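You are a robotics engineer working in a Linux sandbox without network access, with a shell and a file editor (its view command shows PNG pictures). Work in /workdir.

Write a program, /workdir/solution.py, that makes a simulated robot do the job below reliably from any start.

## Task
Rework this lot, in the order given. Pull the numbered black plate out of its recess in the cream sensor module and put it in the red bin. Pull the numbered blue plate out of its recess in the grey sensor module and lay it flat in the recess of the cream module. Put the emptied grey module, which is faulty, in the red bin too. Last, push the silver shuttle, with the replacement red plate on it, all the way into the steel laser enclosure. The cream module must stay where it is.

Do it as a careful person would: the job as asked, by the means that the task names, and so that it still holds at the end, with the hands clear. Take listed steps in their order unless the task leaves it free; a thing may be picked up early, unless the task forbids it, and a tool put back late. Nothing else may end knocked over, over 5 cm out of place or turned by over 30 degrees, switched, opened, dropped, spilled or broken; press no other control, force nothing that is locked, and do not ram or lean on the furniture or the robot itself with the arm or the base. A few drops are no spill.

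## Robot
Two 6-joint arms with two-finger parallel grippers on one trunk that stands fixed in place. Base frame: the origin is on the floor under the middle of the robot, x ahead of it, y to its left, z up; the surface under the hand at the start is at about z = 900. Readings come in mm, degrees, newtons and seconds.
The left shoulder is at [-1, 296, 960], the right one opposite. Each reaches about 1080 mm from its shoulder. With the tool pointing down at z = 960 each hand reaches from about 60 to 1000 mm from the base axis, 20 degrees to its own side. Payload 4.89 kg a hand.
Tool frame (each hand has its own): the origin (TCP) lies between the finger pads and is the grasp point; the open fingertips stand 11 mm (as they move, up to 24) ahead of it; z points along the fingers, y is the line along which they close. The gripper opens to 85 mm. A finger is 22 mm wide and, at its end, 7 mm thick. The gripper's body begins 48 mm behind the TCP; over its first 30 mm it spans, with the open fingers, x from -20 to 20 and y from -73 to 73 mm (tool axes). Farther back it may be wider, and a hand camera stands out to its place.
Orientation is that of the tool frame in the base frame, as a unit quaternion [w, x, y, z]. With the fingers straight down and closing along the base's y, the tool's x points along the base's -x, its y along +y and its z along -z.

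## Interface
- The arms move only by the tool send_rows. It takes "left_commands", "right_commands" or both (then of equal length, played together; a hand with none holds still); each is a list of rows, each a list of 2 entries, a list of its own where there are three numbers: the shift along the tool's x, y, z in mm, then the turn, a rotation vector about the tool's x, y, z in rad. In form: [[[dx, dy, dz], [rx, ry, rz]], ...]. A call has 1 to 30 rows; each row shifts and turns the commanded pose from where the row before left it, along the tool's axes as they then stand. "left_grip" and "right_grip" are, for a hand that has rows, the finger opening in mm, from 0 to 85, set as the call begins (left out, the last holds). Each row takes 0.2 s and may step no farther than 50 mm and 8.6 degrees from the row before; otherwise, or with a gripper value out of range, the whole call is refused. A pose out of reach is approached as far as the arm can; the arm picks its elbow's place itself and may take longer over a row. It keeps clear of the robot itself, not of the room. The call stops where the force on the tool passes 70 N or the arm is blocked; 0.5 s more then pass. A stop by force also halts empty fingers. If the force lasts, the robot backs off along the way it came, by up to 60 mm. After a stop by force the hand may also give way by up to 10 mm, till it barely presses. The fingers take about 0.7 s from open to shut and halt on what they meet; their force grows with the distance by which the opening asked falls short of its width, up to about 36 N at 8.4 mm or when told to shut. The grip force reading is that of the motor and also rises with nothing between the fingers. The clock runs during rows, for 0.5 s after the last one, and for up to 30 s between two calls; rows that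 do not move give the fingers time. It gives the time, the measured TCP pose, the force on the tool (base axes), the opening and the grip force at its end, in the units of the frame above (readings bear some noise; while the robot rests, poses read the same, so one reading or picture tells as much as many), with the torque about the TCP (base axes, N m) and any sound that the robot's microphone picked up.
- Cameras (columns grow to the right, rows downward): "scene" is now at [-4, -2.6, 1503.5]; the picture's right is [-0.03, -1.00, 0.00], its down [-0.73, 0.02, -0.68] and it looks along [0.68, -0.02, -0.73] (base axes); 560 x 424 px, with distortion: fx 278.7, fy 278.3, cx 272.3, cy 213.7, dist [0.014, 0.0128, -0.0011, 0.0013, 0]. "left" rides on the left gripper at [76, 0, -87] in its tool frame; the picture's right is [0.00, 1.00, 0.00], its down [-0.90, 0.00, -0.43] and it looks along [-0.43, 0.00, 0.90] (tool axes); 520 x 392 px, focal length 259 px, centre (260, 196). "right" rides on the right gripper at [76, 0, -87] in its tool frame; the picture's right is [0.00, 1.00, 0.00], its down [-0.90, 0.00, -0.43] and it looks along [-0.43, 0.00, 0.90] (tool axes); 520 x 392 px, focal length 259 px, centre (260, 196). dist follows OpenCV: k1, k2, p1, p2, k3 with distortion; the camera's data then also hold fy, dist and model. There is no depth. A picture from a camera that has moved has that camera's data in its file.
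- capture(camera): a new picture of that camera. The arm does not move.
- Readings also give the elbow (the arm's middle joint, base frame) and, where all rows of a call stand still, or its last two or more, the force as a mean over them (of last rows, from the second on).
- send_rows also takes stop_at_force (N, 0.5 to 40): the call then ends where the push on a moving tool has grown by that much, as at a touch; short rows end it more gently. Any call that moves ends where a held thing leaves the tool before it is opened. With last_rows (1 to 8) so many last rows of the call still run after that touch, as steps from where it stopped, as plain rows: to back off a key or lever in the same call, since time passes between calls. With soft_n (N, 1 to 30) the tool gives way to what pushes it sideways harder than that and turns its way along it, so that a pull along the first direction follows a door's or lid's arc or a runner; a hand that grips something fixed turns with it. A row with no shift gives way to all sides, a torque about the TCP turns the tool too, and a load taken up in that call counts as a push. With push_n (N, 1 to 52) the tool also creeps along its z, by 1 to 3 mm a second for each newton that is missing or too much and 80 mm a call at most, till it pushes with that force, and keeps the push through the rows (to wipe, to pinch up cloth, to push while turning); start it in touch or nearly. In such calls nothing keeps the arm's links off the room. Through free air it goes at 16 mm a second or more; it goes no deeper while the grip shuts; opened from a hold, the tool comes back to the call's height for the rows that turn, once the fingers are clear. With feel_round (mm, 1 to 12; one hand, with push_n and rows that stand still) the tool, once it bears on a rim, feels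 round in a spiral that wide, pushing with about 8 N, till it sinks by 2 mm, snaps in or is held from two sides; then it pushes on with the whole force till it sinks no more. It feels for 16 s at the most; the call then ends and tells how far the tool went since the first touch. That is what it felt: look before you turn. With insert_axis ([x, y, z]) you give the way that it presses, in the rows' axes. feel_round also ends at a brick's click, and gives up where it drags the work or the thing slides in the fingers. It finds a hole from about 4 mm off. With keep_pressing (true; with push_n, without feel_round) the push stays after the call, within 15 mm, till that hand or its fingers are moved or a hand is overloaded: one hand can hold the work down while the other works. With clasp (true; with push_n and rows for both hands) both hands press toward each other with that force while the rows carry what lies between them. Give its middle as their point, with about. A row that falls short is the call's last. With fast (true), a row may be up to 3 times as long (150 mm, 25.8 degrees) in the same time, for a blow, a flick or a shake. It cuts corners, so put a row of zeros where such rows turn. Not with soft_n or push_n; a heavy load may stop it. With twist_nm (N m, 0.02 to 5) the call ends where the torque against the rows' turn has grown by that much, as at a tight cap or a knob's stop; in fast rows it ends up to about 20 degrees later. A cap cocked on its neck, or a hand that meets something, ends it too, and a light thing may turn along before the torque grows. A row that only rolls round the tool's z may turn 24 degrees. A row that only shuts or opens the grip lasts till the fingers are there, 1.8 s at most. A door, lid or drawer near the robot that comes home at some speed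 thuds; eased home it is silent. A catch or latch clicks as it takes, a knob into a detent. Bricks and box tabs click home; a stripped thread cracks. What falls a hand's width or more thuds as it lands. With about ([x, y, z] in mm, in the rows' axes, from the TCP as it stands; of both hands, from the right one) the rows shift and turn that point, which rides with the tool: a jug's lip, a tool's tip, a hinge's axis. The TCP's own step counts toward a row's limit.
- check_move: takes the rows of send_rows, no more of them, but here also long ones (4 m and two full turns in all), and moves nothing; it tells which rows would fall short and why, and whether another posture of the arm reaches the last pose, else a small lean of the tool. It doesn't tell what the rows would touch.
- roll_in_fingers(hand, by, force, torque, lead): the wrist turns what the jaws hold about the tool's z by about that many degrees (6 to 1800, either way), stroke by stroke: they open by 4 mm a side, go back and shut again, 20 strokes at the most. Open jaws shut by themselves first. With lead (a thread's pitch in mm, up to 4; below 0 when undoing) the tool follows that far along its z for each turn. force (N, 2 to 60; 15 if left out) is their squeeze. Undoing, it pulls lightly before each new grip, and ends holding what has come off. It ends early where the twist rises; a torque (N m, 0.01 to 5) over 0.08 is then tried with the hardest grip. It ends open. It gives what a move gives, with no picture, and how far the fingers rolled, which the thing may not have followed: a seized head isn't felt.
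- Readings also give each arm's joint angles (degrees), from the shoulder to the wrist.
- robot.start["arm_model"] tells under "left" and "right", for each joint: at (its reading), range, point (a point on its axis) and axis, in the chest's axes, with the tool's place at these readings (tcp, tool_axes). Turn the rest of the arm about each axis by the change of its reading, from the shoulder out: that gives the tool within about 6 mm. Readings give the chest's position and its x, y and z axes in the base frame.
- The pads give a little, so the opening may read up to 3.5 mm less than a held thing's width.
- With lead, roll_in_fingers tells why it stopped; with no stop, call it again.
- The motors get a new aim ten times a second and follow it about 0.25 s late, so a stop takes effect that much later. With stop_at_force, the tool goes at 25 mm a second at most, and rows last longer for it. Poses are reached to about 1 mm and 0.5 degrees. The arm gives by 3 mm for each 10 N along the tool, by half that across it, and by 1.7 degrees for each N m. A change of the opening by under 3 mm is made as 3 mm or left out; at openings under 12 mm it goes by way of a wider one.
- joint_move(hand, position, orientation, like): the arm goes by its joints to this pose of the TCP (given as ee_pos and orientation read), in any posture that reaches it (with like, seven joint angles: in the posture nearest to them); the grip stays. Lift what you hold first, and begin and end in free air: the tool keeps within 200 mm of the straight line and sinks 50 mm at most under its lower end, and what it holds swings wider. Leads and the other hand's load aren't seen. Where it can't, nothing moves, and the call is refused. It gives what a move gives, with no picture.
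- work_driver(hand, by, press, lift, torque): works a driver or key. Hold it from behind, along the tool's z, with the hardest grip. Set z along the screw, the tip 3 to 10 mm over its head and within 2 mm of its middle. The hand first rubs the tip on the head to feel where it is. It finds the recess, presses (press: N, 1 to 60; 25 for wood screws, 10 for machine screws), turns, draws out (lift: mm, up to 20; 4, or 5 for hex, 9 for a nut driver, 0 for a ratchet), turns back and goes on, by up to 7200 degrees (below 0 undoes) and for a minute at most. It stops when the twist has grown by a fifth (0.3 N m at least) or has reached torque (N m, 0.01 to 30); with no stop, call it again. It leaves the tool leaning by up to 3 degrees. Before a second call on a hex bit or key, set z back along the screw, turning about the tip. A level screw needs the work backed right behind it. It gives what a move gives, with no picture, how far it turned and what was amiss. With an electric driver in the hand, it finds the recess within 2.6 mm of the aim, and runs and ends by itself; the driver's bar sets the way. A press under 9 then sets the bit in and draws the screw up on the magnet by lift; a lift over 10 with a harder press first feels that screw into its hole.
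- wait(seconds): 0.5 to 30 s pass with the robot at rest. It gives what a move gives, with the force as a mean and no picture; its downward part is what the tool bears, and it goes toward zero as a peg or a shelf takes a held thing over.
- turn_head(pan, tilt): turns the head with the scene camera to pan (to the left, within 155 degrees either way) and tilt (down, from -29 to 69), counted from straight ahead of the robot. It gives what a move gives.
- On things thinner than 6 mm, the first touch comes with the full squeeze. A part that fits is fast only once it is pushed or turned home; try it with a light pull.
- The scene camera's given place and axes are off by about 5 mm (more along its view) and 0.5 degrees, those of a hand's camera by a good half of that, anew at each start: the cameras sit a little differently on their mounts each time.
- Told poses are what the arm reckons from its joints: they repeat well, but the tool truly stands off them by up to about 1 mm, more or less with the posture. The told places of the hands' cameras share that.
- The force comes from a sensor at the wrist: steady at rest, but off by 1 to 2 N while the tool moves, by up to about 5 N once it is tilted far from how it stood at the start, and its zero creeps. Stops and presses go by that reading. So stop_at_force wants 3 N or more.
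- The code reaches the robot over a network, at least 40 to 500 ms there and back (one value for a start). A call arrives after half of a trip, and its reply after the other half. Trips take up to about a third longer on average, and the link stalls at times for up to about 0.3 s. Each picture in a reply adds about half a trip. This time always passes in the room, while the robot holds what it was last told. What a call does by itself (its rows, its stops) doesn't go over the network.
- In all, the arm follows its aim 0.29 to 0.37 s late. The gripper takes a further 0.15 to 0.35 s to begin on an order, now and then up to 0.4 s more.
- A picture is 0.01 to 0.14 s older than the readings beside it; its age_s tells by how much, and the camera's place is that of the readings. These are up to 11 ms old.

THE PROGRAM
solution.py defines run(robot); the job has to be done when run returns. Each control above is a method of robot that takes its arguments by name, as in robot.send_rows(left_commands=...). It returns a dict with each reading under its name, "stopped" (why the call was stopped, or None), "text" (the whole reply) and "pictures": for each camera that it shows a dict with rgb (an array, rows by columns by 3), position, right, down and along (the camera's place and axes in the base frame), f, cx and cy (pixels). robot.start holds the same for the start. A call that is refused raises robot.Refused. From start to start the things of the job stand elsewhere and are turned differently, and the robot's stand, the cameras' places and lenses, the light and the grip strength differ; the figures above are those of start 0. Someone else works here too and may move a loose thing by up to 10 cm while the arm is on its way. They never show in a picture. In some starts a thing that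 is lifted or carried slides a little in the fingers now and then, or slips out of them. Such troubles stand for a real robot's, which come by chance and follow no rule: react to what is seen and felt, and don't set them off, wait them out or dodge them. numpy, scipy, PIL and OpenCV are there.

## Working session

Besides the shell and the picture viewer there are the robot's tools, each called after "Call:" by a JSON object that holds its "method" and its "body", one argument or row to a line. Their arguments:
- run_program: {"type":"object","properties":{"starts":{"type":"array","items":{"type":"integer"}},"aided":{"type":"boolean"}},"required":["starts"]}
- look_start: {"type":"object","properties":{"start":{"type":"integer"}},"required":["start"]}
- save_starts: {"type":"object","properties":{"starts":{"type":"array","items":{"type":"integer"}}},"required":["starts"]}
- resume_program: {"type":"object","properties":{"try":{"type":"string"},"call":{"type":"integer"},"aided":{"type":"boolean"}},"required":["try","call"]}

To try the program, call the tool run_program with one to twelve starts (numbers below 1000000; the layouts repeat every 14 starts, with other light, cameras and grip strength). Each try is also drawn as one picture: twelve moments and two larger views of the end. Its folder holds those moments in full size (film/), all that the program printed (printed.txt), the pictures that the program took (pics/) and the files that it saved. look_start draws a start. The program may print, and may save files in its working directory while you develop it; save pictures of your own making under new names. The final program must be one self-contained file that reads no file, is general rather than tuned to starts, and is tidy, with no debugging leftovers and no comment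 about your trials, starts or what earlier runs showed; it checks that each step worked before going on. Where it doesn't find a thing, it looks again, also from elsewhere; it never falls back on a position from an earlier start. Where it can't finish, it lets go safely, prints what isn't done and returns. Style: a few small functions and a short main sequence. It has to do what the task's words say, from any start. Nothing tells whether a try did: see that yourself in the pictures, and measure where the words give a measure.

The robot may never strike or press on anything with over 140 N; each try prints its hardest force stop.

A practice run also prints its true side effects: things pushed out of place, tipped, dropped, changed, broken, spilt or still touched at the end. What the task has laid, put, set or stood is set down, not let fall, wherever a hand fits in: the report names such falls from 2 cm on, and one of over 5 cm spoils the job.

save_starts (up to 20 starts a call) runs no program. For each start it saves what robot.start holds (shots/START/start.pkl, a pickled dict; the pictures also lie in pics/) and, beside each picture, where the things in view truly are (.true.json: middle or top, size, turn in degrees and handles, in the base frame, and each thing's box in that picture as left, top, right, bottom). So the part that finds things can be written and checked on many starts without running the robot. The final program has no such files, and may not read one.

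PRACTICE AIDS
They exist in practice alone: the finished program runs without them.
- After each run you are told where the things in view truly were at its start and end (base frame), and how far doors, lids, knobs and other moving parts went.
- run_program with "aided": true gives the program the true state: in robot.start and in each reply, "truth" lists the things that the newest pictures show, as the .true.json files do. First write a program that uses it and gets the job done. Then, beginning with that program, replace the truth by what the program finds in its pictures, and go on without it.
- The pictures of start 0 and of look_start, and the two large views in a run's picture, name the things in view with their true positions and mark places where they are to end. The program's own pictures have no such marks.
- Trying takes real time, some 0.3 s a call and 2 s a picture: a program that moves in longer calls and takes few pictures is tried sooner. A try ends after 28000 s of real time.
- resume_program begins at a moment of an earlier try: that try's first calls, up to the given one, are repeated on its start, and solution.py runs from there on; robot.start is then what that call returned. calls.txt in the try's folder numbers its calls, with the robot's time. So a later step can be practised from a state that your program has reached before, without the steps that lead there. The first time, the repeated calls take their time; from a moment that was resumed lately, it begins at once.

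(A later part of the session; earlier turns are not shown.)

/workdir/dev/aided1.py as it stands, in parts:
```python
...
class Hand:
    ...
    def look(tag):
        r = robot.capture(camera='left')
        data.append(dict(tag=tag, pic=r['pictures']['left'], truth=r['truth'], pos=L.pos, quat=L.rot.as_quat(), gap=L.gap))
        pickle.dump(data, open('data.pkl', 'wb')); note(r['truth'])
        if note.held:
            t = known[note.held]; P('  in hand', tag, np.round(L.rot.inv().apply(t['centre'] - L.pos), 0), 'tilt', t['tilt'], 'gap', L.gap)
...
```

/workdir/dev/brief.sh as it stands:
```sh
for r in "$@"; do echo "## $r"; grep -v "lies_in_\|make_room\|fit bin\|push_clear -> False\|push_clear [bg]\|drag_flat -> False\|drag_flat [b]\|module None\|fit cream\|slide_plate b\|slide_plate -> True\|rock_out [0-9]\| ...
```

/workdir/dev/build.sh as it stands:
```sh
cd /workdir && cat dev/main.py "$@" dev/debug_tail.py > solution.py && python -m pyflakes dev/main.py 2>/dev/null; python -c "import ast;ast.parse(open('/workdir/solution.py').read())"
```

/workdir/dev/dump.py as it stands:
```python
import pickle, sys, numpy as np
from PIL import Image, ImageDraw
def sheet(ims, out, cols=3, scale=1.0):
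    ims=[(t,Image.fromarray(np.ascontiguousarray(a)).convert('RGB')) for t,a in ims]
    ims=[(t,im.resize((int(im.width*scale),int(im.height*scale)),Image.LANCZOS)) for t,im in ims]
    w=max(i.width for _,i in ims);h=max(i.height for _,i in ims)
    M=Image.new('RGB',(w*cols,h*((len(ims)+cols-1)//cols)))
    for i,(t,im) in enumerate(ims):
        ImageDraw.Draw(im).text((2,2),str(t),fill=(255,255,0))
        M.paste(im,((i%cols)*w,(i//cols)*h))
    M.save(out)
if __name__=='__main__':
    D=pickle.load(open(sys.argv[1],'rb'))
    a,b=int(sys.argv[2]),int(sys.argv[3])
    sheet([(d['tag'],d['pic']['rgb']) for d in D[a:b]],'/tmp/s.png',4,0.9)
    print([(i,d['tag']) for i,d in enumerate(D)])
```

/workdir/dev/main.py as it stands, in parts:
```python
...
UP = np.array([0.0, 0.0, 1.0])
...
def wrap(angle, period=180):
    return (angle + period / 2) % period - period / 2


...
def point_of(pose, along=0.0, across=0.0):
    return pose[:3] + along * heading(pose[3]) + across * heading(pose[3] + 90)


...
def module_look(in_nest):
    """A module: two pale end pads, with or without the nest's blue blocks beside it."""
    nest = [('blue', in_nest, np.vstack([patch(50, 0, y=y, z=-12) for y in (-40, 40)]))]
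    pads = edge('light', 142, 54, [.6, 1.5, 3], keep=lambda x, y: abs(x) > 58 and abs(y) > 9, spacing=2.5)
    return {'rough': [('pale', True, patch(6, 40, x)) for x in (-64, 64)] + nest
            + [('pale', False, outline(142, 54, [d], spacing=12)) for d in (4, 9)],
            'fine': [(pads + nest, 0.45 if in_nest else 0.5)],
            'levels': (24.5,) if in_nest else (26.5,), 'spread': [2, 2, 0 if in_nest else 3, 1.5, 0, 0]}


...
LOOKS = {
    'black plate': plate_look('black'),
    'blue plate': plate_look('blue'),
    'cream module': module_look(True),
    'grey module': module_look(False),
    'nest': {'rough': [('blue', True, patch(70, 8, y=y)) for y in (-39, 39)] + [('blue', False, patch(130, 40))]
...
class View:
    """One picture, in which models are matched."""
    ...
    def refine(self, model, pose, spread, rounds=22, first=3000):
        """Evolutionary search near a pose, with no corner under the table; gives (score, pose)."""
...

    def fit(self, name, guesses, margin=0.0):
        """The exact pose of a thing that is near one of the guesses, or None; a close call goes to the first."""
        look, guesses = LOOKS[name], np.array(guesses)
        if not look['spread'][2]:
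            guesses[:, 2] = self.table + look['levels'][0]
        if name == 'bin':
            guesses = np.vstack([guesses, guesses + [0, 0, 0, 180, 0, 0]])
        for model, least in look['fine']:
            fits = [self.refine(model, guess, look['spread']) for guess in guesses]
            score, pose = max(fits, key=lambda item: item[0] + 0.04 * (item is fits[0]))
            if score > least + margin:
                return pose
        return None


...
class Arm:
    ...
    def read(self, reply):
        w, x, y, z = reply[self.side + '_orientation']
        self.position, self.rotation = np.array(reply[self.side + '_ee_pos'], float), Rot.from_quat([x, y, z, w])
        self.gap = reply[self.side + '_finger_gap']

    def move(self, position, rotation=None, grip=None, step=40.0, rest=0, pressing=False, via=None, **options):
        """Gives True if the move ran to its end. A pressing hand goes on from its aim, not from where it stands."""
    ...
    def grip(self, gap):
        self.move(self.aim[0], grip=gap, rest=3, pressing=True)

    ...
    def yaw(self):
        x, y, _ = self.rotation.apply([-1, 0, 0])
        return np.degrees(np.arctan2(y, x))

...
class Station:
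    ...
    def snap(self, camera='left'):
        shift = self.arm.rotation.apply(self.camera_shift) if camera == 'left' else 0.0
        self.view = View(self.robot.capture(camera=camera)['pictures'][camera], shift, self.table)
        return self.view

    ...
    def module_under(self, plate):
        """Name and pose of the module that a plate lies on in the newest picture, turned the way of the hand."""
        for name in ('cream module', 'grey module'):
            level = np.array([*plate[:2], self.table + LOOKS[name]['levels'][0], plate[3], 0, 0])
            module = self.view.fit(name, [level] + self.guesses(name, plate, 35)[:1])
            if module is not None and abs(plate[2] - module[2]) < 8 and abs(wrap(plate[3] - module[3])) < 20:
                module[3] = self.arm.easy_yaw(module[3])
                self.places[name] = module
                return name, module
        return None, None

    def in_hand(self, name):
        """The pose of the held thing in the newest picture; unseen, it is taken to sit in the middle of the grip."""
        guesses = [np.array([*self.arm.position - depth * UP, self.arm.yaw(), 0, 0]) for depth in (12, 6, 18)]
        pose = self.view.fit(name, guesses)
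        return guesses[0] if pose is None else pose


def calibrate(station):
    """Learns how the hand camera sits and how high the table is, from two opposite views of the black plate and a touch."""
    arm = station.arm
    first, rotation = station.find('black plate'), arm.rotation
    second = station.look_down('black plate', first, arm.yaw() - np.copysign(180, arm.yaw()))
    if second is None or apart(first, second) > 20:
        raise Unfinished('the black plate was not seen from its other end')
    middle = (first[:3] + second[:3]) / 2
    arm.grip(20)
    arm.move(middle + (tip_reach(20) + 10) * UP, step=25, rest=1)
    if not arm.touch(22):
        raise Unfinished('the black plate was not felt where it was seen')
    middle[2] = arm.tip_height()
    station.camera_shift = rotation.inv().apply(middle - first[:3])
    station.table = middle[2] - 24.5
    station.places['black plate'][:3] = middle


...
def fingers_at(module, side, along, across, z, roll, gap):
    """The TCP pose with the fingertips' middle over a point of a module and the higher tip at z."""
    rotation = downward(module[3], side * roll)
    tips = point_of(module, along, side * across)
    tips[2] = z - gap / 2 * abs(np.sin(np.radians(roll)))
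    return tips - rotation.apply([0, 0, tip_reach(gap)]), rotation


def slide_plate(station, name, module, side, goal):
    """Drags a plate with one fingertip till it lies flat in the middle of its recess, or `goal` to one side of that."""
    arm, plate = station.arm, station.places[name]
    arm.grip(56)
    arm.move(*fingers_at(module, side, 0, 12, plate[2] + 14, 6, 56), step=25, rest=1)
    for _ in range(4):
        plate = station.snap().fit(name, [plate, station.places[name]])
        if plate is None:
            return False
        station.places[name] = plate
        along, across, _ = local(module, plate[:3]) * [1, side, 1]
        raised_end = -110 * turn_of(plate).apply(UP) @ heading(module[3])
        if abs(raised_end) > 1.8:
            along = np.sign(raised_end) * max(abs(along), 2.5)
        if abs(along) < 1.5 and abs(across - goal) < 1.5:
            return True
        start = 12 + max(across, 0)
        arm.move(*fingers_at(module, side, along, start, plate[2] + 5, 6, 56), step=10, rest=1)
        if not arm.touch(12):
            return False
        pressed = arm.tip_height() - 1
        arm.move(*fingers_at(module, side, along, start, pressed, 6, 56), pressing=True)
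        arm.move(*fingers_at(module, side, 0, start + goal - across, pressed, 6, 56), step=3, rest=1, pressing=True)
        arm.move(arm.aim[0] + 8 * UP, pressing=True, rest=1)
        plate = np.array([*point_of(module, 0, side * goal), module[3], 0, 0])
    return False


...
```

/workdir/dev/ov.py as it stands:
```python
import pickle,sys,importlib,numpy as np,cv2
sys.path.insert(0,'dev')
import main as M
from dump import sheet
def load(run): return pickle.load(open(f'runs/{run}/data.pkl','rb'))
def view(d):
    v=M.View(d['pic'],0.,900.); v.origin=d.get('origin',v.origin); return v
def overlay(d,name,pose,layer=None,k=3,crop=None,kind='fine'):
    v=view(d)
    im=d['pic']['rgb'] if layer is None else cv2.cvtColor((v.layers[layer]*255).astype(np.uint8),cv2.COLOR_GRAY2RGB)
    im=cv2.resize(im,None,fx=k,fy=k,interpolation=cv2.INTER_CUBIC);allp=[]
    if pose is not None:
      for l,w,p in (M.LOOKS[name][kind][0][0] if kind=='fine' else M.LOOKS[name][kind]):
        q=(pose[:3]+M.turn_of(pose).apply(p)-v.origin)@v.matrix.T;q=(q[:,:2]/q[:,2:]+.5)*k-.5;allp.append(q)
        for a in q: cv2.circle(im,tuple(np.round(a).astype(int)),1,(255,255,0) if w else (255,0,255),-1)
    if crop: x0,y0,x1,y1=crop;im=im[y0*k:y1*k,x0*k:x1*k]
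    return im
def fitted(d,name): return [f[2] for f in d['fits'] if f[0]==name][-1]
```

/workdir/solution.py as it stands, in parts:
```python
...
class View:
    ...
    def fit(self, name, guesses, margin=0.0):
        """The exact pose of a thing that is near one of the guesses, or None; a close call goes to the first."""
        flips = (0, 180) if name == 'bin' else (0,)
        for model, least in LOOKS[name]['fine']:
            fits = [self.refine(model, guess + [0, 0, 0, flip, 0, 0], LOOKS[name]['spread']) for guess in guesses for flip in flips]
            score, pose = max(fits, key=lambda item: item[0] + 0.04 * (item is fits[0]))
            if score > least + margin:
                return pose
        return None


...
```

View /tmp/o.png

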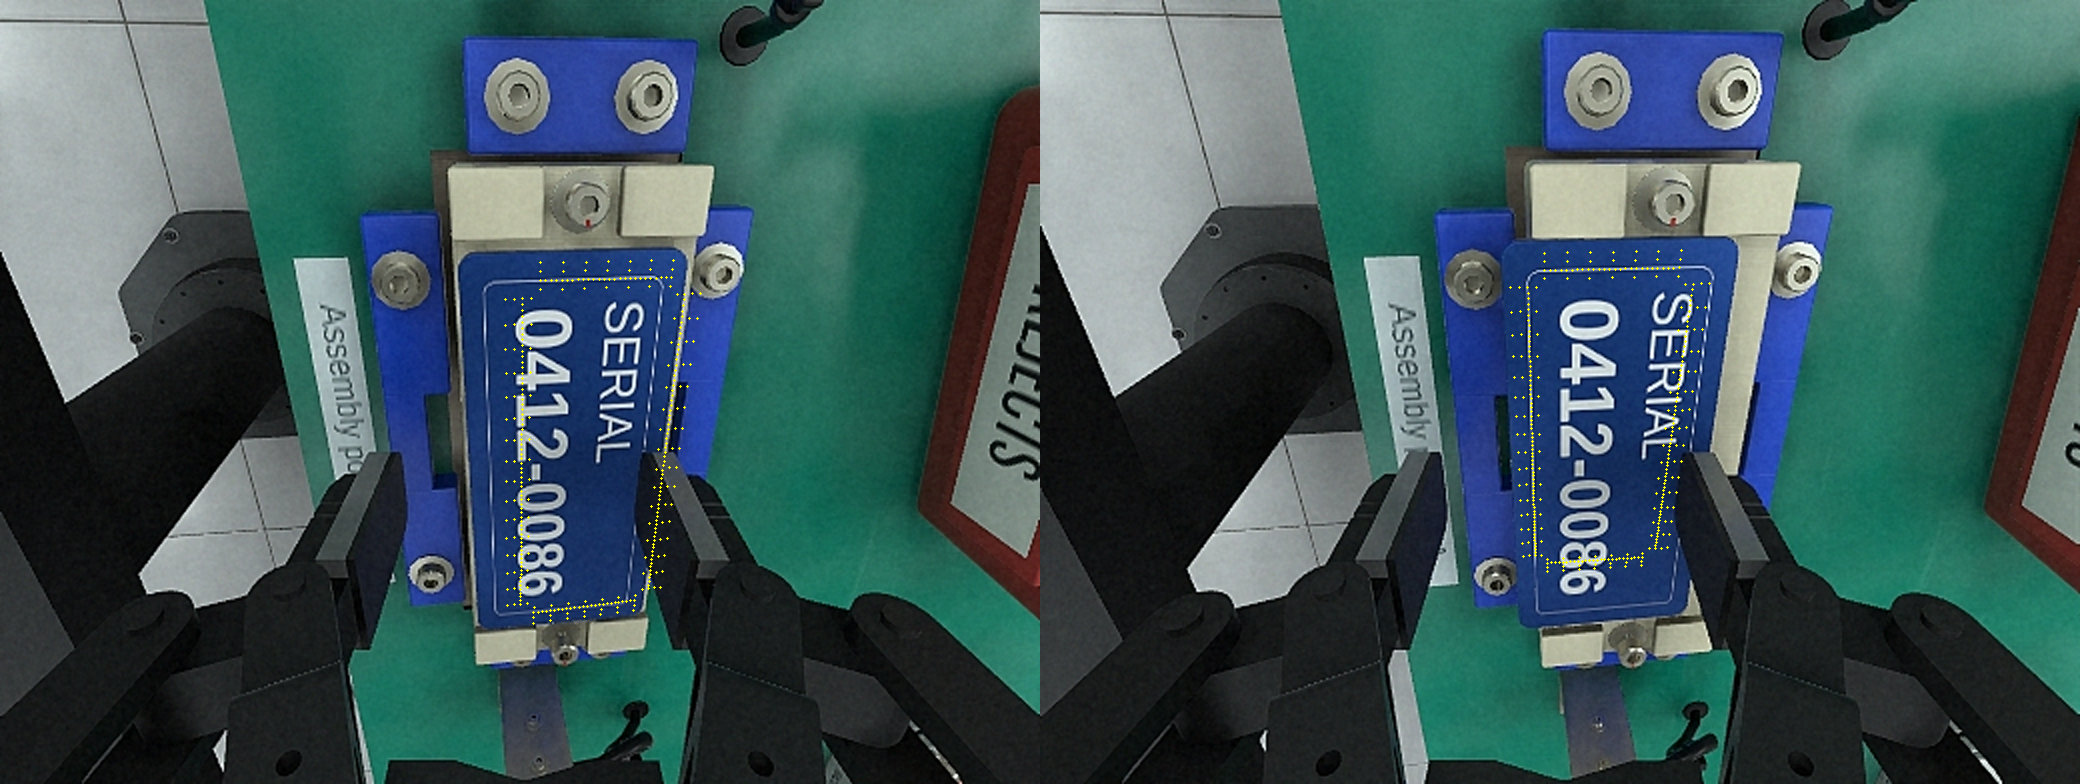

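```bash
cd /workdir && python - <<'E'
s=open('dev/main.py').read()
def rep(a,b):
    global s
    assert s.count(a)==1,(s.count(a),a)
    s=s.replace(a,b)
rep("""'levels': (24.5,) if in_nest else (26.5,), 'spread': [2, 2, 0 if in_nest else 3, 1.5, 0, 0]}""","""'levels': (24.5,) if in_nest else (26.5,), 'spread': [3, 3, 0, 1.5, 0, 0]}""")
rep("""    def fit(self, name, guesses, margin=0.0):""","""    def fit(self, name, guesses, margin=0.0, spread=None):""")
rep("""        look, guesses = LOOKS[name], np.array(guesses)
        if not look['spread'][2]:
            guesses[:, 2] = self.table + look['levels'][0]
""","""        spread, guesses = spread or LOOKS[name]['spread'], np.array(guesses)
        if not spread[2]:
            guesses[:, 2] = self.table + LOOKS[name]['levels'][0]
""")
rep("""        for model, least in look['fine']:
            fits = [self.refine(model, guess, look['spread']) for guess in guesses]
""","""        for model, least in LOOKS[name]['fine']:
            fits = [self.refine(model, guess, spread) for guess in guesses]
""")
rep("""            level = np.array([*plate[:2], self.table + LOOKS[name]['levels'][0], plate[3], 0, 0])
            module = self.view.fit(name, [level] + self.guesses(name, plate, 35)[:1])
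""","""            module = self.view.fit(name, [plate * [1, 1, 1, 1, 0, 0]] + self.guesses(name, plate, 35)[:1])
""")
rep("""        guesses = [np.array([*self.arm.position - depth * UP, self.arm.yaw(), 0, 0]) for depth in (12, 6, 18)]
        pose = self.view.fit(name, guesses)
        return guesses[0] if pose is None else pose
""","""        depth = 17 if 'plate' in name else 6
        guess = np.array([*self.arm.position - depth * UP, self.arm.yaw(), 0, 0])
        pose = self.view.fit(name, [guess, guess], spread=[3, 3, 2, 1.5, 2, 1])
        return guess if pose is None else pose
""")
rep("""    arm, plate = station.arm, station.places[name]
    arm.grip(56)
    arm.move(*fingers_at(module, side, 0, 12, plate[2] + 14, 6, 56), step=25, rest=1)
    for _ in range(4):
        plate = station.snap().fit(name, [plate, station.places[name]])
""","""    arm = station.arm
    arm.grip(56)
    arm.move(*fingers_at(module, side, 0, 12, module[2] + 15, 6, 56), step=25, rest=1)
    for _ in range(4):
        guesses = [[*xy[:2], module[2] + 1, module[3], 0, 0] for xy in (station.places[name], point_of(module, 0, side * goal))]
        plate = station.snap().fit(name, guesses, spread=[3, 3, 1, 2, .6, .6])
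""")
rep("""        plate = np.array([*point_of(module, 0, side * goal), module[3], 0, 0])
""","")
open('dev/main.py','w').write(s)
E
cat > /tmp/t2.py <<'E'
import sys,glob,pickle,time;sys.path.insert(0,'/workdir/dev')
from ov import *
from multiprocessing import Pool
np.set_printoptions(precision=1,suppress=True,floatmode='fixed',linewidth=200)
_r=M.View.refine
def rf(s,*a,**k):
    o=_r(s,*a,**k);s.sc.append(o[0]);return o
M.View.refine=rf
def one(run):
    out=[];rng=np.random.default_rng(0)
    for d in load(run):
        if 'origin' not in d or not d['truth'] or d['n']<3: continue
        for name,gs,p0 in d['fits']:
            v=view(d);v.sc=[]
            held=47<d['gap']<55.2 and name!='bin'
            if name in('black plate','blue plate'):
                ts=[t for t in d['truth'] if t['name']=='marked plate'];dz=1.5
            elif name=='grey module':
                ts=[t for t in d['truth'] if t['name']=='sensor module'];dz=13.5
            else: continue
            if not ts: continue
            t=min(ts,key=lambda t:np.linalg.norm(d['pos'][:2]-t['centre'][:2]));tr=np.array([*t['centre'],t['yaw']])+[0,0,dz,0]
            if held:
                w,x,y,z=d['quat'];xx,yy,_=M.Rot.from_quat([x,y,z,w]).apply([-1,0,0])
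                g=np.array([*d['pos']-M.UP*(17 if 'plate' in name else 6),np.degrees(np.arctan2(yy,xx)),0,0]);p=v.fit(name,[g,g],spread=[3,3,2,1.5,2,1]);kind='held '+name[-5:]
            elif 'plate' in name and d['pos'][2]<965 and 921<tr[2]<930:
                z0=926.5 if tr[1]<150 else 924.5
                g=np.array([*tr[:2],z0+1,tr[3],0,0])+rng.normal(size=6)*[4,4,0,1,0,0];g2=np.array([*tr[:2],z0+1,tr[3],0,0])+rng.normal(size=6)*[4,4,0,1,0,0]
                p=v.fit(name,[g,g2],spread=[3,3,1,2,.6,.6]);kind='low'
            elif name=='grey module' and p0 is not None:
                g=gs[0];p=v.fit(name,gs);kind='grey'+('low' if d['pos'][2]<1000 else '')
            else: continue
            f=lambda p: None if p is None else np.array([*(p[:3]-tr[:3]),M.wrap(p[3]-tr[3]),*p[4:]])
            out.append((kind,run,d['n'],f(p),f(p0),max(v.sc),t['tilt'],f(g)))
    return out
if __name__=='__main__':
    runs=[r.split('/')[1] for r in sorted(glob.glob('runs/*/data.pkl'))];runs=[r for r in runs if r>='025']
    R=sum(Pool(2).map(one,runs,1),[])
    for k in sorted({r[0] for r in R}):
        Q=[r for r in R if r[0]==k];E=np.array([r[3] for r in Q if r[3] is not None]);E0=np.array([r[4] for r in Q if r[4] is not None])
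        print(k,len(Q),len(E),'mean',E.mean(0),'sd',E.std(0),'old sd',E0.std(0),'score min',np.round(np.sort([r[5] for r in Q])[:4],2).tolist(),'guess z',np.array([r[7][2] for r in Q]).mean().round(1))
        for r in Q:
            if r[3] is None or np.hypot(*r[3][:2])>2.6 or abs(r[3][2])>4 or abs(r[3][3])>2: print('   ',r[1:4],round(r[5],2),r[6])
E
time OMP_NUM_THREADS=1 python /tmp/t2.py
```

```text
grey 65 61 mean [-0.3  0.5 -1.0  0.1  0.0  0.0] sd [0.8 0.8 2.4 0.3 0.0 0.0] old sd [0.7 0.8 1.0 0.3 0.0 0.0] score min [0.47999998927116394, 0.47999998927116394, 0.47999998927116394, 0.5] guess z -2.4
    ('025_start112', 21, None) 0.5 0
    ('025_start113', 19, array([-0.9, -1.9, -7.0,  0.0,  0.0,  0.0])) 0.53 0
    ('025_start114', 20, array([-0.7, -0.0, -7.0,  0.4,  0.0,  0.0])) 0.53 0
    ('025_start116', 25, array([-2.6,  0.3, -7.0, -0.3,  0.0,  0.0])) 0.54 0
    ('025_start117', 21, None) 0.48 0
    ('025_start118', 20, None) 0.48 0
    ('025_start119', 25, None) 0.48 0
    ('025_start120', 20, array([-0.8, -1.2, -7.0, -0.3,  0.0,  0.0])) 0.51 0
    ('025_start121', 23, array([-0.5,  1.5, -7.0, -0.0,  0.0,  0.0])) 0.52 0
    ('025_start123', 37, array([ 0.8,  0.3, -7.0,  0.5,  0.0,  0.0])) 0.53 0
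    ('027_start124', 81, array([ 0.3,  0.8, -6.0,  0.2,  0.0,  0.0])) 0.56 2
    ('027_start124', 82, array([-0.1,  0.8, -6.0,  0.4,  0.0,  0.0])) 0.56 2
    ('027_start126', 66, array([-1.0,  1.7, -7.0,  0.4,  0.0,  0.0])) 0.51 0
greylow 16 16 mean [-0.1  0.0  0.0  0.0  0.0  0.0] sd [0.8 0.9 0.0 0.4 0.0 0.0] old sd [0.8 1.0 0.8 0.4 0.0 0.0] score min [0.6000000238418579, 0.6100000143051147, 0.6299999952316284, 0.6800000071525574] guess z 0.9
held odule 11 11 mean [-0.7  0.4  0.4 -0.2  0.3 -0.4] sd [1.0 1.3 1.7 0.4 1.5 2.5] old sd [0.9 1.6 5.0 0.4 0.0 0.0] score min [0.550000011920929, 0.6000000238418579, 0.6100000143051147, 0.6700000166893005] guess z -0.4
    ('025_start117', 20, array([-1.0,  0.6, -4.3, -0.6,  4.9, -0.1])) 0.67 0
    ('025_start119', 24, array([ 0.8,  2.7,  1.4,  0.1, -0.2, -0.1])) 0.73 0
    ('025_start121', 22, array([-2.6,  2.5,  0.4, -0.4, -0.5,  0.6])) 0.67 0
held plate 24 23 mean [-0.1 -0.2 -0.4 -0.1  0.0 -1.9] sd [1.0 1.1 2.8 0.4 1.0 1.3] old sd [0.7 1.0 0.8 0.4 0.4 1.2] score min [0.5, 0.5400000214576721, 0.5400000214576721, 0.5600000023841858] guess z -5.1
    ('025_start118', 14, array([ -3.2,  -2.5, -13.0,  -0.8,   4.1,  -3.0])) 0.54 3
    ('027_start126', 20, None) 0.56 179
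low 102 102 mean [-0.0  0.1  0.9 -0.1 -0.2 -0.1] sd [0.8 0.9 0.9 0.3 0.6 0.5] old sd [1.3 2.2 6.6 0.6 2.9 0.8] score min [0.5099999904632568, 0.5299999713897705, 0.5400000214576721, 0.5600000023841858] guess z 0.9
    ('027_start126', 53, array([-1.7,  2.1,  4.3,  0.6,  1.2,  0.4])) 0.72 180
real	0m31.311s
user	0m56.441s
sys	0m1.738s
```

```bash
cd /workdir && python - <<'E'
s=open('dev/main.py').read()
def rep(a,b):
    global s
    assert s.count(a)==1,(s.count(a),a)
    s=s.replace(a,b)
rep("""'spread': [3, 3, 0, 1.5, 0, 0]}""","""'spread': [3, 3, 0 if in_nest else 2.5, 1.5, 0, 0]}""")
rep("""            module = self.view.fit(name, [plate * [1, 1, 1, 1, 0, 0]] + self.guesses(name, plate, 35)[:1])
""","""            module = self.view.fit(name, [plate * [1, 1, 1, 1, 0, 0]] + self.guesses(name, plate, 35)[:1], spread=[3, 3, 0, 1.5, 0, 0])
""")
rep("depth = 17 if 'plate' in name else 6","depth = 13 if 'plate' in name else 6")
open('dev/main.py','w').write(s)
E
sed -i "s/17 if 'plate'/13 if 'plate'/" /tmp/t2.py; OMP_NUM_THREADS=1 python /tmp/t2.py | cut -c1-220; sh dev/brief.sh 027_start126 | head -60
```

```text
grey 65 65 mean [-0.2  0.6  0.7  0.1  0.0  0.0] sd [0.7 0.8 1.1 0.3 0.0 0.0] old sd [0.7 0.8 1.0 0.3 0.0 0.0] score min [0.5600000023841858, 0.5600000023841858, 0.5899999737739563, 0.6800000071525574] guess z -2.4
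greylow 16 16 mean [-0.1  0.7  1.2  0.1  0.0  0.0] sd [0.8 1.0 0.8 0.4 0.0 0.0] old sd [0.8 1.0 0.8 0.4 0.0 0.0] score min [0.7400000095367432, 0.7400000095367432, 0.7599999904632568, 0.7699999809265137] guess z 0.9
    ('025_start121', 18, array([ 0.5,  2.8,  2.2, -0.0,  0.0,  0.0])) 0.74 0
    ('025_start121', 21, array([ 0.9,  2.5,  2.3, -0.4,  0.0,  0.0])) 0.74 0
held odule 11 11 mean [-0.7  0.4  0.4 -0.2  0.3 -0.4] sd [1.0 1.3 1.7 0.4 1.5 2.5] old sd [0.9 1.6 5.0 0.4 0.0 0.0] score min [0.550000011920929, 0.6000000238418579, 0.6100000143051147, 0.6700000166893005] guess z -0.4
    ('025_start117', 20, array([-1.0,  0.6, -4.3, -0.6,  4.9, -0.1])) 0.67 0
    ('025_start119', 24, array([ 0.8,  2.7,  1.4,  0.1, -0.2, -0.1])) 0.73 0
    ('025_start121', 22, array([-2.6,  2.5,  0.4, -0.4, -0.5,  0.6])) 0.67 0
held plate 24 23 mean [ 0.0  0.0  0.3 -0.1 -0.1 -2.0] sd [0.7 1.0 0.8 0.4 0.4 1.3] old sd [0.7 1.0 0.8 0.4 0.4 1.2] score min [0.5, 0.5400000214576721, 0.5600000023841858, 0.6000000238418579] guess z -1.1
    ('027_start126', 20, None) 0.56 179
low 102 102 mean [-0.0  0.1  0.9 -0.1 -0.2 -0.1] sd [0.8 0.9 0.9 0.3 0.6 0.5] old sd [1.3 2.2 6.6 0.6 2.9 0.8] score min [0.5099999904632568, 0.5299999713897705, 0.5400000214576721, 0.5600000023841858] guess z 0.9
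    ('027_start126', 53, array([-1.7,  2.1,  4.3,  0.6,  1.2,  0.4])) 0.72 180
## 027_start126
 13 #2 black plate None s 0.82 
 13 #2 black plate [426 204 925 90 0 0] s 0.65 tilt 0
 20 #3 black plate [421 197 926 90 -0 -0] s 0.71 tilt 0
 40 #6 black plate [424 201 924 90 0 -0] s 0.69 tilt 0
 44 #7 black plate [424 200 925 89 0 0] s 0.75 tilt 0
 51 #8 black plate [421 201 926 -90 0 0] s 0.66 tilt 0
 58 #9 black plate [418 201 925 -90 0 -0] s 0.69 tilt 0
 70 rock_out -> True
 76 sound ['heard: thud'] [ 527 201 1045] gap 70.5
 76 === DROPPED black plate [ 527 201 1045] from cream [102 0]
 76 put_in_bin RAISED Slipped()
 81 #11 black plate [527 201 901 -88 -0 -1] s 0.63 tilt 0
 98 pinch_up -> True
 103 sound ['heard: thud'] [ 587 206 1044] gap 70.5
 103 === DROPPED black plate [ 586 205 1045] from cream [162 3]
 103 put_in_bin RAISED Slipped()
 107 #13 black plate [587 206 901 -59 -1 -0] s 0.59 tilt 0
 123 pinch_up -> True
 128 === DROPPED black plate [ 639 208 1045] from cream [214 7]
 128 put_in_bin RAISED Slipped()
 133 #15 black plate None s 0.75 
 133 #15 black plate [611 161 898 -62 -0 0] s 0.95 tilt 180
 136 #16 black plate [612 163 897 -62 -1 -1] s 0.95 tilt 180
 151 push_clear -> True
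 156 #17 black plate [600 156 897 -61 -1 2] s 0.95 tilt 180
 172 pinch_up -> True
 183 #20 black plate None s 0.56 
 195 #21 black plate None s 0.86 
 195 #21 black plate [764 155 901 4 0 -1] s 0.86 tilt 180
 200 #22 blue plate [589 -20 926 89 0 -1] s 0.73 tilt 0
 200 #22 grey module [589 -19 928 90 0 0] s 0.72 tilt 0
 200 #22 grey module [589 -19 928 90 0 0] s 0.72 tilt 0
 205 #23 blue plate [589 -20 927 89 0 -0] s 0.69 tilt 0
 212 #24 blue plate [583 -19 928 -90 -0 0] s 0.59 tilt 0
 224 rock_out -> True
 230 === DROPPED blue plate [459 155 973] from cream [ 34 -46]
 230 lay_in_recess RAISED Slipped()
 237 #26 blue plate [ 509 139 907 -115 1 1] s 0.96 tilt 180
 239 #27 blue plate [ 511 139 908 -115 2 -0] s 0.96 tilt 180
 252 push_clear -> True
 256 #28 blue plate [ 520 161 908 -115 1 0] s 0.96 tilt 180
 272 pinch_up -> True
 277 === DROPPED blue plate [466 183 973] from cream [ 42 -17]
 277 lay_in_recess RAISED Slipped()
 284 #30 blue plate None s 0.77 
 284 #30 blue plate [482 175 918 -89 3 -11] s 0.74 tilt 160
 287 #31 blue plate None s 0.77 
 287 #31 blue plate [482 175 922 -89 8 -17] s 0.77 tilt 160
 306 drag_flat -> True
 310 #32 blue plate None s 0.75 
 310 #32 blue plate [494 172 931 -84 16 -2] s 0.75 tilt 170
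 313 #33 blue plate None s 0.74 
 313 #33 blue plate [492 174 933 -83 15 -2] s 0.74 tilt 170
 329 drag_flat -> True
 332 #34 blue plate None s 0.77 
 332 #34 blue plate [498 159 913 -85 3 -7] s 0.77 tilt 171
 352 drag_flat -> True
 356 #35 blue plate None s 0.91 
 356 #35 blue plate [502 158 909 -87 3 0] s 0.91 
```

```bash
cd /workdir && for r in runs/025_start1* runs/026* runs/027*; do echo "$r: $(grep -c 'RAISED Slipped' $r/log.txt) slips, $(grep -c DROPPED $r/log.txt) deliberate; $(grep -B3 'RAISED Slipped' $r/log.txt | grep -i 'left the tool\|stop ' | grep -v touch | sed -E 's/ +/ /g; s/stop.*(\[ ?[0-9]+\.[0-9] +[-0-9.]+ +[0-9.]+\]).*/\1/' | tr '\n' ';' | cut -c1-250)"; done; ls runs/025_start115; cat runs/025_start115/printed.txt | head
```

```text
runs/025_start112: 0 slips, 0 deliberate; 
runs/025_start113: 0 slips, 0 deliberate; 
runs/025_start114: 0 slips, 0 deliberate; 
runs/025_start115: 4 slips, 0 deliberate;  159.6 [ 590.1 30.8 1041.6]; 203.3 [ 441.2 11.0 1041.3]; 230.3 [424.9 252.3 998.7];
runs/025_start116: 0 slips, 0 deliberate; 
runs/025_start117: 0 slips, 0 deliberate; 
runs/025_start118: 0 slips, 0 deliberate; 
runs/025_start119: 0 slips, 0 deliberate; 
runs/025_start120: 0 slips, 0 deliberate; 
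runs/025_start121: 1 slips, 0 deliberate;  167.3 [ 590.4 31.3 1043.6];
runs/025_start122: 1 slips, 0 deliberate;  68.8 [ 618.3 236.6 1044.9];
runs/025_start123: 5 slips, 0 deliberate;  112.5 [ 425.1 201.1 1045.0]; 168.1 [686.9 216.5 968.8]; 210.4 [ 500.2 100.1 1044.3]; 328.6 [ 594.0 -21.2 1008.1];
runs/026_start124: 0 slips, 0 deliberate; 
runs/026_start125: 0 slips, 0 deliberate; 
runs/026_start126: 0 slips, 0 deliberate; 
runs/027_start124: 13 slips, 7 deliberate;  229.1 [554.7 -0.9 924.9]; 362.2 [ 712.2 260.4 1044.7]; 714.0 [551.6 71.4 924.9]; 747.1 [557.8 71.5 972.2]; 986.1 [ 743.3 283.2 1043.5];
runs/027_start125: 2 slips, 2 deliberate; 
runs/027_start126: 8 slips, 7 deliberate;  398.8 [509.8 18.7 945.4];
calls.txt
data.pkl
film
film.png
log.txt
pics
printed.txt
solution.py
Stopped: the blue plate was not found. Not done: blue plate into the cream module; grey module into the bin; shuttle into the enclosure.
```

```bash
cd /workdir && sh dev/brief.sh 025_start115 | sed -n 8,60p; sh dev/brief.sh 025_start122 | sed -n 8,50p
```

```text
 65 #10 black plate [418 252 925 -90 -0 -0] s 0.67 tilt 0
 79 rock_out -> True
 84 #11 black plate [ 778 135 1034 18 -0 -2] s 0.61 tilt 2
 100 #12 black plate [784 137 904 19 -1 1] s 0.47 tilt 0
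 104 #13 blue plate [590 30 926 90 0 -0] s 0.61 tilt 0
 104 #13 grey module [590 31 927 89 0 0] s 0.73 tilt 0
 104 #13 grey module [590 31 927 89 0 0] s 0.73 tilt 0
 110 #14 blue plate [590 30 927 89 0 0] s 0.69 tilt 0
 117 #15 blue plate [585 30 927 -90 -0 -0] s 0.57 tilt 0
 123 #16 blue plate [585 30 927 -90 -0 -0] s 0.59 tilt 0
 130 #17 blue plate [585 30 927 -90 -0 0] s 0.60 tilt 0
 136 slide_plate -> False
 139 #18 blue plate [583 30 926 -90 -0 0] s 0.61 tilt 0
 139 #18 grey module [590 31 927 -90 0 0] s 0.74 tilt 0
 139 #18 grey module [590 31 927 -90 0 0] s 0.74 tilt 0
 145 #19 blue plate [584 30 927 -90 -0 -0] s 0.69 tilt 0
 158 rock_out -> True
 159 stop LEFT [ 590 30 1041] gap 22.5
 159 lay_in_recess RAISED Slipped()
 160 #20 blue plate [508 29 906 91 -1 3] s 0.95 tilt 180
 163 #21 blue plate [506 29 909 91 -2 1] s 0.95 tilt 180
 179 pinch_up RAISED Slipped()
 182 #22 blue plate [441 11 907 95 -0 3] s 0.95 tilt 180
 185 #23 blue plate [440 11 908 95 -2 0] s 0.97 tilt 180
 201 pinch_up -> True
 203 stop LEFT [ 441 11 1041] gap 20.1
 203 lay_in_recess RAISED Slipped()
 205 #24 blue plate [437 33 907 96 -2 1] s 0.96 tilt 180
 207 #25 blue plate [437 33 908 96 -2 0] s 0.96 tilt 180
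 224 pinch_up -> True
 230 stop LEFT [424 252 998] gap 31.2
 230 lay_in_recess RAISED Slipped()
 232 #26 blue plate None s 0.35 
 238 #28 blue plate None s 0.42 
 246 #30 blue plate None s 0.50 
 252 #32 blue plate None s 0.35 
 257 withdraw
 68 stop LEFT ['heard: thud'] [ 618 236 1044] gap 10.5
 68 put_in_bin RAISED Slipped()
 70 #9 black plate [573 239 902 95 0 -0] s 0.66 tilt 0
 72 #10 black plate [574 238 901 95 0 0] s 0.57 tilt 0
 79 pinch_up -> False
 82 #11 black plate [574 238 901 95 0 0] s 0.56 tilt 0
 89 pinch_up -> False
 93 #12 black plate [574 238 901 95 0 0] s 0.53 tilt 0
 100 pinch_up -> False
 103 #13 black plate [574 239 901 95 2 0] s 0.56 tilt 0
 110 pinch_up -> False
 114 #14 black plate [573 238 901 95 0 -0] s 0.57 tilt 0
 121 pinch_up -> False
 124 #15 black plate [573 238 901 95 -0 -0] s 0.53 tilt 0
 132 pinch_up -> False
 135 #16 black plate [574 239 902 95 2 -0] s 0.56 tilt 0
 142 pinch_up -> False
 146 #17 black plate [574 238 901 95 0 0] s 0.59 tilt 0
 153 pinch_up -> False
 156 #18 black plate [574 238 901 95 1 0] s 0.56 tilt 0
 163 pinch_up -> False
 166 #19 black plate [574 238 901 95 0 -0] s 0.58 tilt 0
 174 pinch_up -> False
 176 #20 black plate [574 238 901 95 0 0] s 0.56 tilt 0
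 184 pinch_up -> False
 187 #21 black plate [574 238 901 95 0 -3] s 0.55 tilt 0
 187 withdraw
```

```bash
cd /workdir && cat dev/x_pinch.py; for r in 022_start105 023_start105 024_start105; do echo "## $r"; diff <(cat dev/main_v1.py) runs/$r/solution.py | grep '^>' | grep -n "variant\|for .* in \[" | head -5; grep -h "RES\|===" runs/$r/log.txt | cut -c1-150 | head -40; done
```

```text
def run(robot):
    arm = Arm(robot, 'left')
    def plate():
        T = robot.capture(camera='left')['truth']
        return min([t for t in T if t['name'] == 'marked plate'], key=lambda t: np.linalg.norm(arm.position - t['centre']))
    c = np.array([550, 151, 901.]); yaw = -85; home = np.array([510, 30.])
    def drag(c, yaw):
        arm.move([c[0], c[1], 950], downward(yaw), grip=58, rest=3); arm.move([c[0], c[1], 926]); arm.touch(15); arm.grip(44)
        if c[1] > 100: arm.move([c[0], 60, arm.aim[0][2] + 1], step=10, pressing=True)
        arm.move([*home, 921], downward(-90), step=10, pressing=True); arm.grip(58)
        return np.array([*home, 901]), -90
    c, yaw = drag(c, yaw)
    variants = [(0, 0, 0, 1), (0, 0, 0, .5), (10, 0, 0, 1), (10, 0, 0, .5), (18, 0, 0, 1), (10, 2, 0, 1)]
    res = {v: '' for v in variants}
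    for rep in range(6):
        for v in variants:
            lean, press, gap, step = v
            arm.move([c[0], c[1], 950], downward(yaw), grip=58, rest=1)
            t = plate(); c = np.array(t['centre'], float); yaw = arm.easy_yaw(t['yaw'])
            if apart(c, home) > 25: c, yaw = drag(c, yaw)
            R = downward(yaw, lean=lean); low = R.apply([-11 * np.sign(lean), 0, tip_reach(58)])
            arm.move(np.array([c[0], c[1], 908]) - low, R, rest=1); arm.touch(15); z0 = arm.position[2]
            if press: arm.move(arm.aim[0] - press * UP, step=3, pressing=True)
            arm.grip(gap); g1 = arm.gap; z1 = arm.position[2]; F = robot.last['left_ft_force'][2]; G = robot.last['left_gripper_force']
            arm.move([*arm.aim[0][:2], z0 + 6], step=step, pressing=True)
            arm.move([*arm.aim[0][:2], z0 + 20], step=5, pressing=True); g2 = arm.gap; info = ''
            if g2 > 47.5:
                t = plate(); info = f"z {t['centre'][2] - arm.position[2]:.1f} tilt {t['tilt']}"
                q = arm.position.copy(); arm.move(q + [0, 0, 40], step=20); arm.move(q + [-50, 0, 40], step=25); arm.move(q, rest=20, step=25)
                t = plate(); info += f" -> z {t['centre'][2] - arm.position[2]:.1f} tilt {t['tilt']}"
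            ok = arm.gap > 47.5
            res[v] += '+' if ok else 'o' if g2 > 47.5 else '-'
            _P(v, 'z', round(z0, 1), round(z1, 1), 'F', F, 'G', G, 'gaps', g1, g2, arm.gap, info)
            if ok: arm.touch(25)
            arm.grip(58)
    print(res)
## 022_start105
97:>     variants = [(0, 0, 40, 5), (0, 0, 0, 5), (0, 4, 40, 5), (0, 4, 0, 5), (0, 0, 40, 1), (8, 0, 40, 5), (25, 0, 40, 5), (45, 0, 40, 5), (0, -1.2, 40, 5), (0, 0, 43, 5)]
98:>     res = {v: '' for v in variants}
100:>         for v in variants:
## 023_start105
103:>     variants = [(0, 0, 40, 5), (0, 0, 40, 1), (0, 4, 40, 1), (0, 0, 0, 1), (0, -1.5, 40, 1), (0, 0, 44, 1), (3, 0, 40, 1), (10, 0, 40, 1), (-4, 0, 40, 1)]
104:>     res = {v: '' for v in variants}
106:>         for v in variants:
## 024_start105
103:>     variants = [(0, 0, 0, 1), (0, 0, 0, .5), (10, 0, 0, 1), (10, 0, 0, .5), (18, 0, 0, 1), (10, 2, 0, 1)]
104:>     res = {v: '' for v in variants}
106:>         for v in variants:
```

```bash
cd /workdir && for r in 022_start105 023_start105 024_start105; do echo "## $r"; cat runs/$r/printed.txt | cut -c1-500; done; grep gaps runs/024_start105/log.txt | cut -c1-150 | head -36
```

```text
## 022_start105
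{(0, 0, 40, 5): '---', (0, 0, 0, 5): '---', (0, 4, 40, 5): '---', (0, 4, 0, 5): '---', (0, 0, 40, 1): '+--', (8, 0, 40, 5): 'oo-', (25, 0, 40, 5): '---', (45, 0, 40, 5): '---', (0, -1.2, 40, 5): '---', (0, 0, 43, 5): '---'}
## 023_start105
{(0, 0, 40, 5): '----', (0, 0, 40, 1): '++-+', (0, 4, 40, 1): 'o+--', (0, 0, 0, 1): '++++', (0, -1.5, 40, 1): '-+-+', (0, 0, 44, 1): '----', (3, 0, 40, 1): '--+-', (10, 0, 40, 1): '++++', (-4, 0, 40, 1): '-+-+'}
## 024_start105
{(0, 0, 0, 1): '++o+++', (0, 0, 0, 0.5): '+o++--', (10, 0, 0, 1): '++++++', (10, 0, 0, 0.5): 'o+++++', (18, 0, 0, 1): '++o+o+', (10, 2, 0, 1): '++-++o'}
 151.6 (0, 0, 0, 1) z 919.5 921.1 F 4.8 G 21.9 gaps 49.9 49.9 49.9 z -20.3 tilt 0 -> z -20.7 tilt 0
 175.3 (0, 0, 0, 0.5) z 919.4 921.2 F 5.4 G 20.6 gaps 49.9 49.9 49.9 z -20.4 tilt 0 -> z -20.9 tilt 0
 196.5 (10, 0, 0, 1) z 921.1 922.8 F 5.0 G 21.2 gaps 49.9 49.9 49.9 z -23.0 tilt 2 -> z -23.0 tilt 2
 216.2 (10, 0, 0, 0.5) z 920.9 923.0 F 4.8 G 22.1 gaps 49.9 49.9 38.9 z -23.2 tilt 3 -> z -39.6 tilt 0
 236.1 (18, 0, 0, 1) z 921.9 923.6 F 4.9 G 21.8 gaps 49.9 49.9 49.9 z -23.9 tilt 1 -> z -23.8 tilt 2
 260.5 (10, 2, 0, 1) z 920.9 922.9 F 10.0 G 19.4 gaps 49.9 49.9 49.9 z -22.4 tilt 0 -> z -22.2 tilt 1
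 282.5 (0, 0, 0, 1) z 919.3 921.4 F 5.2 G 21.6 gaps 49.9 49.9 49.9 z -20.7 tilt 0 -> z -20.5 tilt 0
 305.5 (0, 0, 0, 0.5) z 919.4 921.3 F 5.4 G 22.0 gaps 49.9 48.0 0.0 z -38.5 tilt 0 -> z -38.4 tilt 0
 325.0 (10, 0, 0, 1) z 921.3 923.0 F 5.1 G 21.4 gaps 49.9 49.9 49.9 z -23.2 tilt 1 -> z -22.2 tilt 1
 348.4 (10, 0, 0, 0.5) z 921.0 922.9 F 4.9 G 21.2 gaps 49.9 49.9 49.9 z -23.1 tilt 1 -> z -22.5 tilt 2
 371.0 (18, 0, 0, 1) z 921.8 923.6 F 4.5 G 20.5 gaps 49.9 49.9 49.9 z -23.8 tilt 1 -> z -23.1 tilt 1
 395.3 (10, 2, 0, 1) z 921.1 922.8 F 9.5 G 19.1 gaps 49.9 49.9 49.9 z -23.2 tilt 1 -> z -23.3 tilt 1
 417.4 (0, 0, 0, 1) z 919.5 921.2 F 5.0 G 21.8 gaps 49.9 49.9 0.0 z -20.8 tilt 0 -> z -38.8 tilt 0
 438.2 (0, 0, 0, 0.5) z 919.7 921.3 F 5.2 G 21.8 gaps 49.9 49.9 49.9 z -20.6 tilt 0 -> z -20.5 tilt 1
 458.2 (10, 0, 0, 1) z 921.2 922.7 F 4.5 G 21.6 gaps 49.9 49.9 49.9 z -21.7 tilt 0 -> z -22.5 tilt 0
 481.5 (10, 0, 0, 0.5) z 920.9 922.7 F 5.4 G 21.9 gaps 49.9 49.9 49.9 z -21.9 tilt 0 -> z -22.8 tilt 0
 503.8 (18, 0, 0, 1) z 922.0 923.8 F 5.3 G 21.8 gaps 49.9 49.9 0.0 z -23.1 tilt 1 -> z -41.6 tilt 0
 527.8 (10, 2, 0, 1) z 924.0 928.1 F 13.8 G 12.5 gaps 0.0 0.0 0.0 
 547.9 (0, 0, 0, 1) z 919.6 921.2 F 5.4 G 21.6 gaps 49.9 49.9 49.9 z -20.6 tilt 0 -> z -20.4 tilt 0
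 571.5 (0, 0, 0, 0.5) z 919.3 921.3 F 5.2 G 22.2 gaps 49.9 49.9 49.9 z -20.8 tilt 0 -> z -20.3 tilt 0
 593.4 (10, 0, 0, 1) z 921.0 922.8 F 4.7 G 21.7 gaps 49.9 49.9 49.9 z -24.0 tilt 4 -> z -23.5 tilt 3
 616.4 (10, 0, 0, 0.5) z 921.0 922.8 F 4.3 G 21.8 gaps 49.9 49.9 49.9 z -22.8 tilt 0 -> z -22.0 tilt 0
 638.8 (18, 0, 0, 1) z 921.8 923.6 F 4.9 G 21.6 gaps 49.9 49.9 49.9 z -22.9 tilt 0 -> z -22.8 tilt 0
 662.8 (10, 2, 0, 1) z 921.0 922.9 F 9.5 G 21.4 gaps 49.9 49.9 49.9 z -22.1 tilt 1 -> z -22.4 tilt 1
 685.2 (0, 0, 0, 1) z 919.7 921.3 F 5.4 G 21.8 gaps 49.9 49.9 49.9 z -20.0 tilt 0 -> z -20.6 tilt 0
 702.0 (0, 0, 0, 0.5) z 919.4 921.4 F 5.3 G 21.2 gaps 49.9 0.0 0.0 
 721.3 (10, 0, 0, 1) z 921.3 922.8 F 4.9 G 22.1 gaps 49.9 49.9 49.9 z -22.2 tilt 0 -> z -22.4 tilt 0
 745.0 (10, 0, 0, 0.5) z 921.1 922.7 F 5.1 G 20.3 gaps 49.9 49.9 49.9 z -22.5 tilt 0 -> z -21.8 tilt 0
 763.9 (18, 0, 0, 1) z 921.8 923.6 F 5.0 G 21.1 gaps 49.9 49.9 35.5 z -24.0 tilt 3 -> z -40.9 tilt 0
 785.7 (10, 2, 0, 1) z 921.1 922.9 F 9.4 G 19.1 gaps 49.9 49.9 49.9 z -22.5 tilt 1 -> z -22.8 tilt 1
 808.1 (0, 0, 0, 1) z 919.5 921.3 F 5.3 G 21.8 gaps 49.9 49.9 49.9 z -20.9 tilt 0 -> z -20.1 tilt 0
 825.5 (0, 0, 0, 0.5) z 919.4 921.5 F 4.8 G 21.2 gaps 49.9 0.0 0.0 
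 844.8 (10, 0, 0, 1) z 921.1 923.2 F 4.9 G 21.8 gaps 49.9 49.9 49.9 z -22.0 tilt 1 -> z -22.2 tilt 0
 868.2 (10, 0, 0, 0.5) z 921.0 922.8 F 5.1 G 21.5 gaps 49.9 49.9 49.9 z -22.2 tilt 1 -> z -23.0 tilt 1
 890.2 (18, 0, 0, 1) z 921.9 923.6 F 5.1 G 21.3 gaps 49.9 49.9 49.9 z -23.7 tilt 1 -> z -23.2 tilt 1
 914.3 (10, 2, 0, 1) z 921.2 922.7 F 9.3 G 19.8 gaps 49.9 49.9 0.0 z -21.9 tilt 0 -> z -39.4 tilt 0
```

```bash
cd /workdir && python - <<'E'
import sys,glob;sys.path.insert(0,'dev')
from ov import *
for r in sorted(glob.glob('runs/*/data.pkl')):
    run=r.split('/')[1]
    if run<'019' or run[:3] in('020','022','023','024'): continue
    try: D=load(run)
    except Exception as e: continue
    last=None;msg=[]
    for d in D:
        b=[t for t in d['truth'] or [] if t['name']=='reject bin']
        if not b: continue
        c=np.array([*b[0]['centre'][:2],b[0]['yaw']])
        if last is None: msg.append(f"{c}")
        elif np.linalg.norm(c[:2]-last[1][:2])>4: msg.append(f"| t {last[0]['t']:.0f}->{d['t']:.0f} hand {last[0]['pos'].round()}->{d['pos'].round()} gap {d['gap']:.0f} to {c}")
        last=d,c
    print(run,*msg)
E
```

```text
019_start101 [785. 136.  19.]
019_start105 [702. 280. 167.]
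019_start111 [641. 247.  71.] | t 40->55 hand [ 633.  249. 1045.]->[ 633.  249. 1045.] gap 85 to [671. 247.  71.] | t 91->116 hand [ 528.  232. 1044.]->[ 534.   47. 1046.] gap 85 to [676. 241.  74.]
021_start101 [785. 136.  19.] | t 109->128 hand [ 673.  223. 1044.]->[ 647.  176. 1045.] gap 85 to [785. 126.  22.] | t 128->146 hand [ 647.  176. 1045.]->[ 634.  153. 1044.] gap 85 to [786. 117.  25.]
021_start104 [807. 261.  88.]
021_start105 [702. 280. 167.]
025_start112 [ 748.  214. -176.]
025_start113 [756. 272. -64.]
025_start114 [727. 149. 176.]
025_start115 [785. 136.  19.]
025_start116 [737. 283. -80.] | t 39->44 hand [ 726.  282. 1044.]->[ 423.  234. 1044.] gap 85 to [640. 287. -80.]
025_start117 [730. 235.  58.] | t 39->44 hand [ 722.  242. 1044.]->[ 424.  184. 1043.] gap 85 to [668. 237.  59.]
025_start118 [807. 261.  88.]
025_start119 [702. 280. 167.] | t 38->44 hand [ 646.  232. 1044.]->[ 702.  289. 1044.] gap 85 to [640. 329. 164.] | t 56->72 hand [ 642.  336. 1045.]->[ 641.  338. 1044.] gap 85 to [645. 329. 165.]
025_start120 [619. 240. -41.]
025_start121 [ 633.  259. -103.]
025_start122 [740. 219. 103.]
025_start123 [ 757.  157. -142.] | t 38->43 hand [ 744.  167. 1045.]->[ 425.  184. 1044.] gap 85 to [ 686.  217. -141.]
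026_start124 [752. 286. 133.]
026_start125 [641. 247.  71.]
026_start126 [ 748.  214. -176.]
027_start124 [752. 286. 133.]
027_start125 [641. 247.  71.] | t 39->55 hand [ 632.  250. 1046.]->[ 632.  250. 1045.] gap 85 to [672. 246.  71.] | t 168->193 hand [ 535.  209. 1045.]->[ 560.  211. 1046.] gap 85 to [717. 252.  75.]
027_start126 [ 748.  214. -176.] | t 137->157 hand [ 620.  145. 1045.]->[ 604.  138. 1045.] gap 85 to [ 766.  155. -176.]
```

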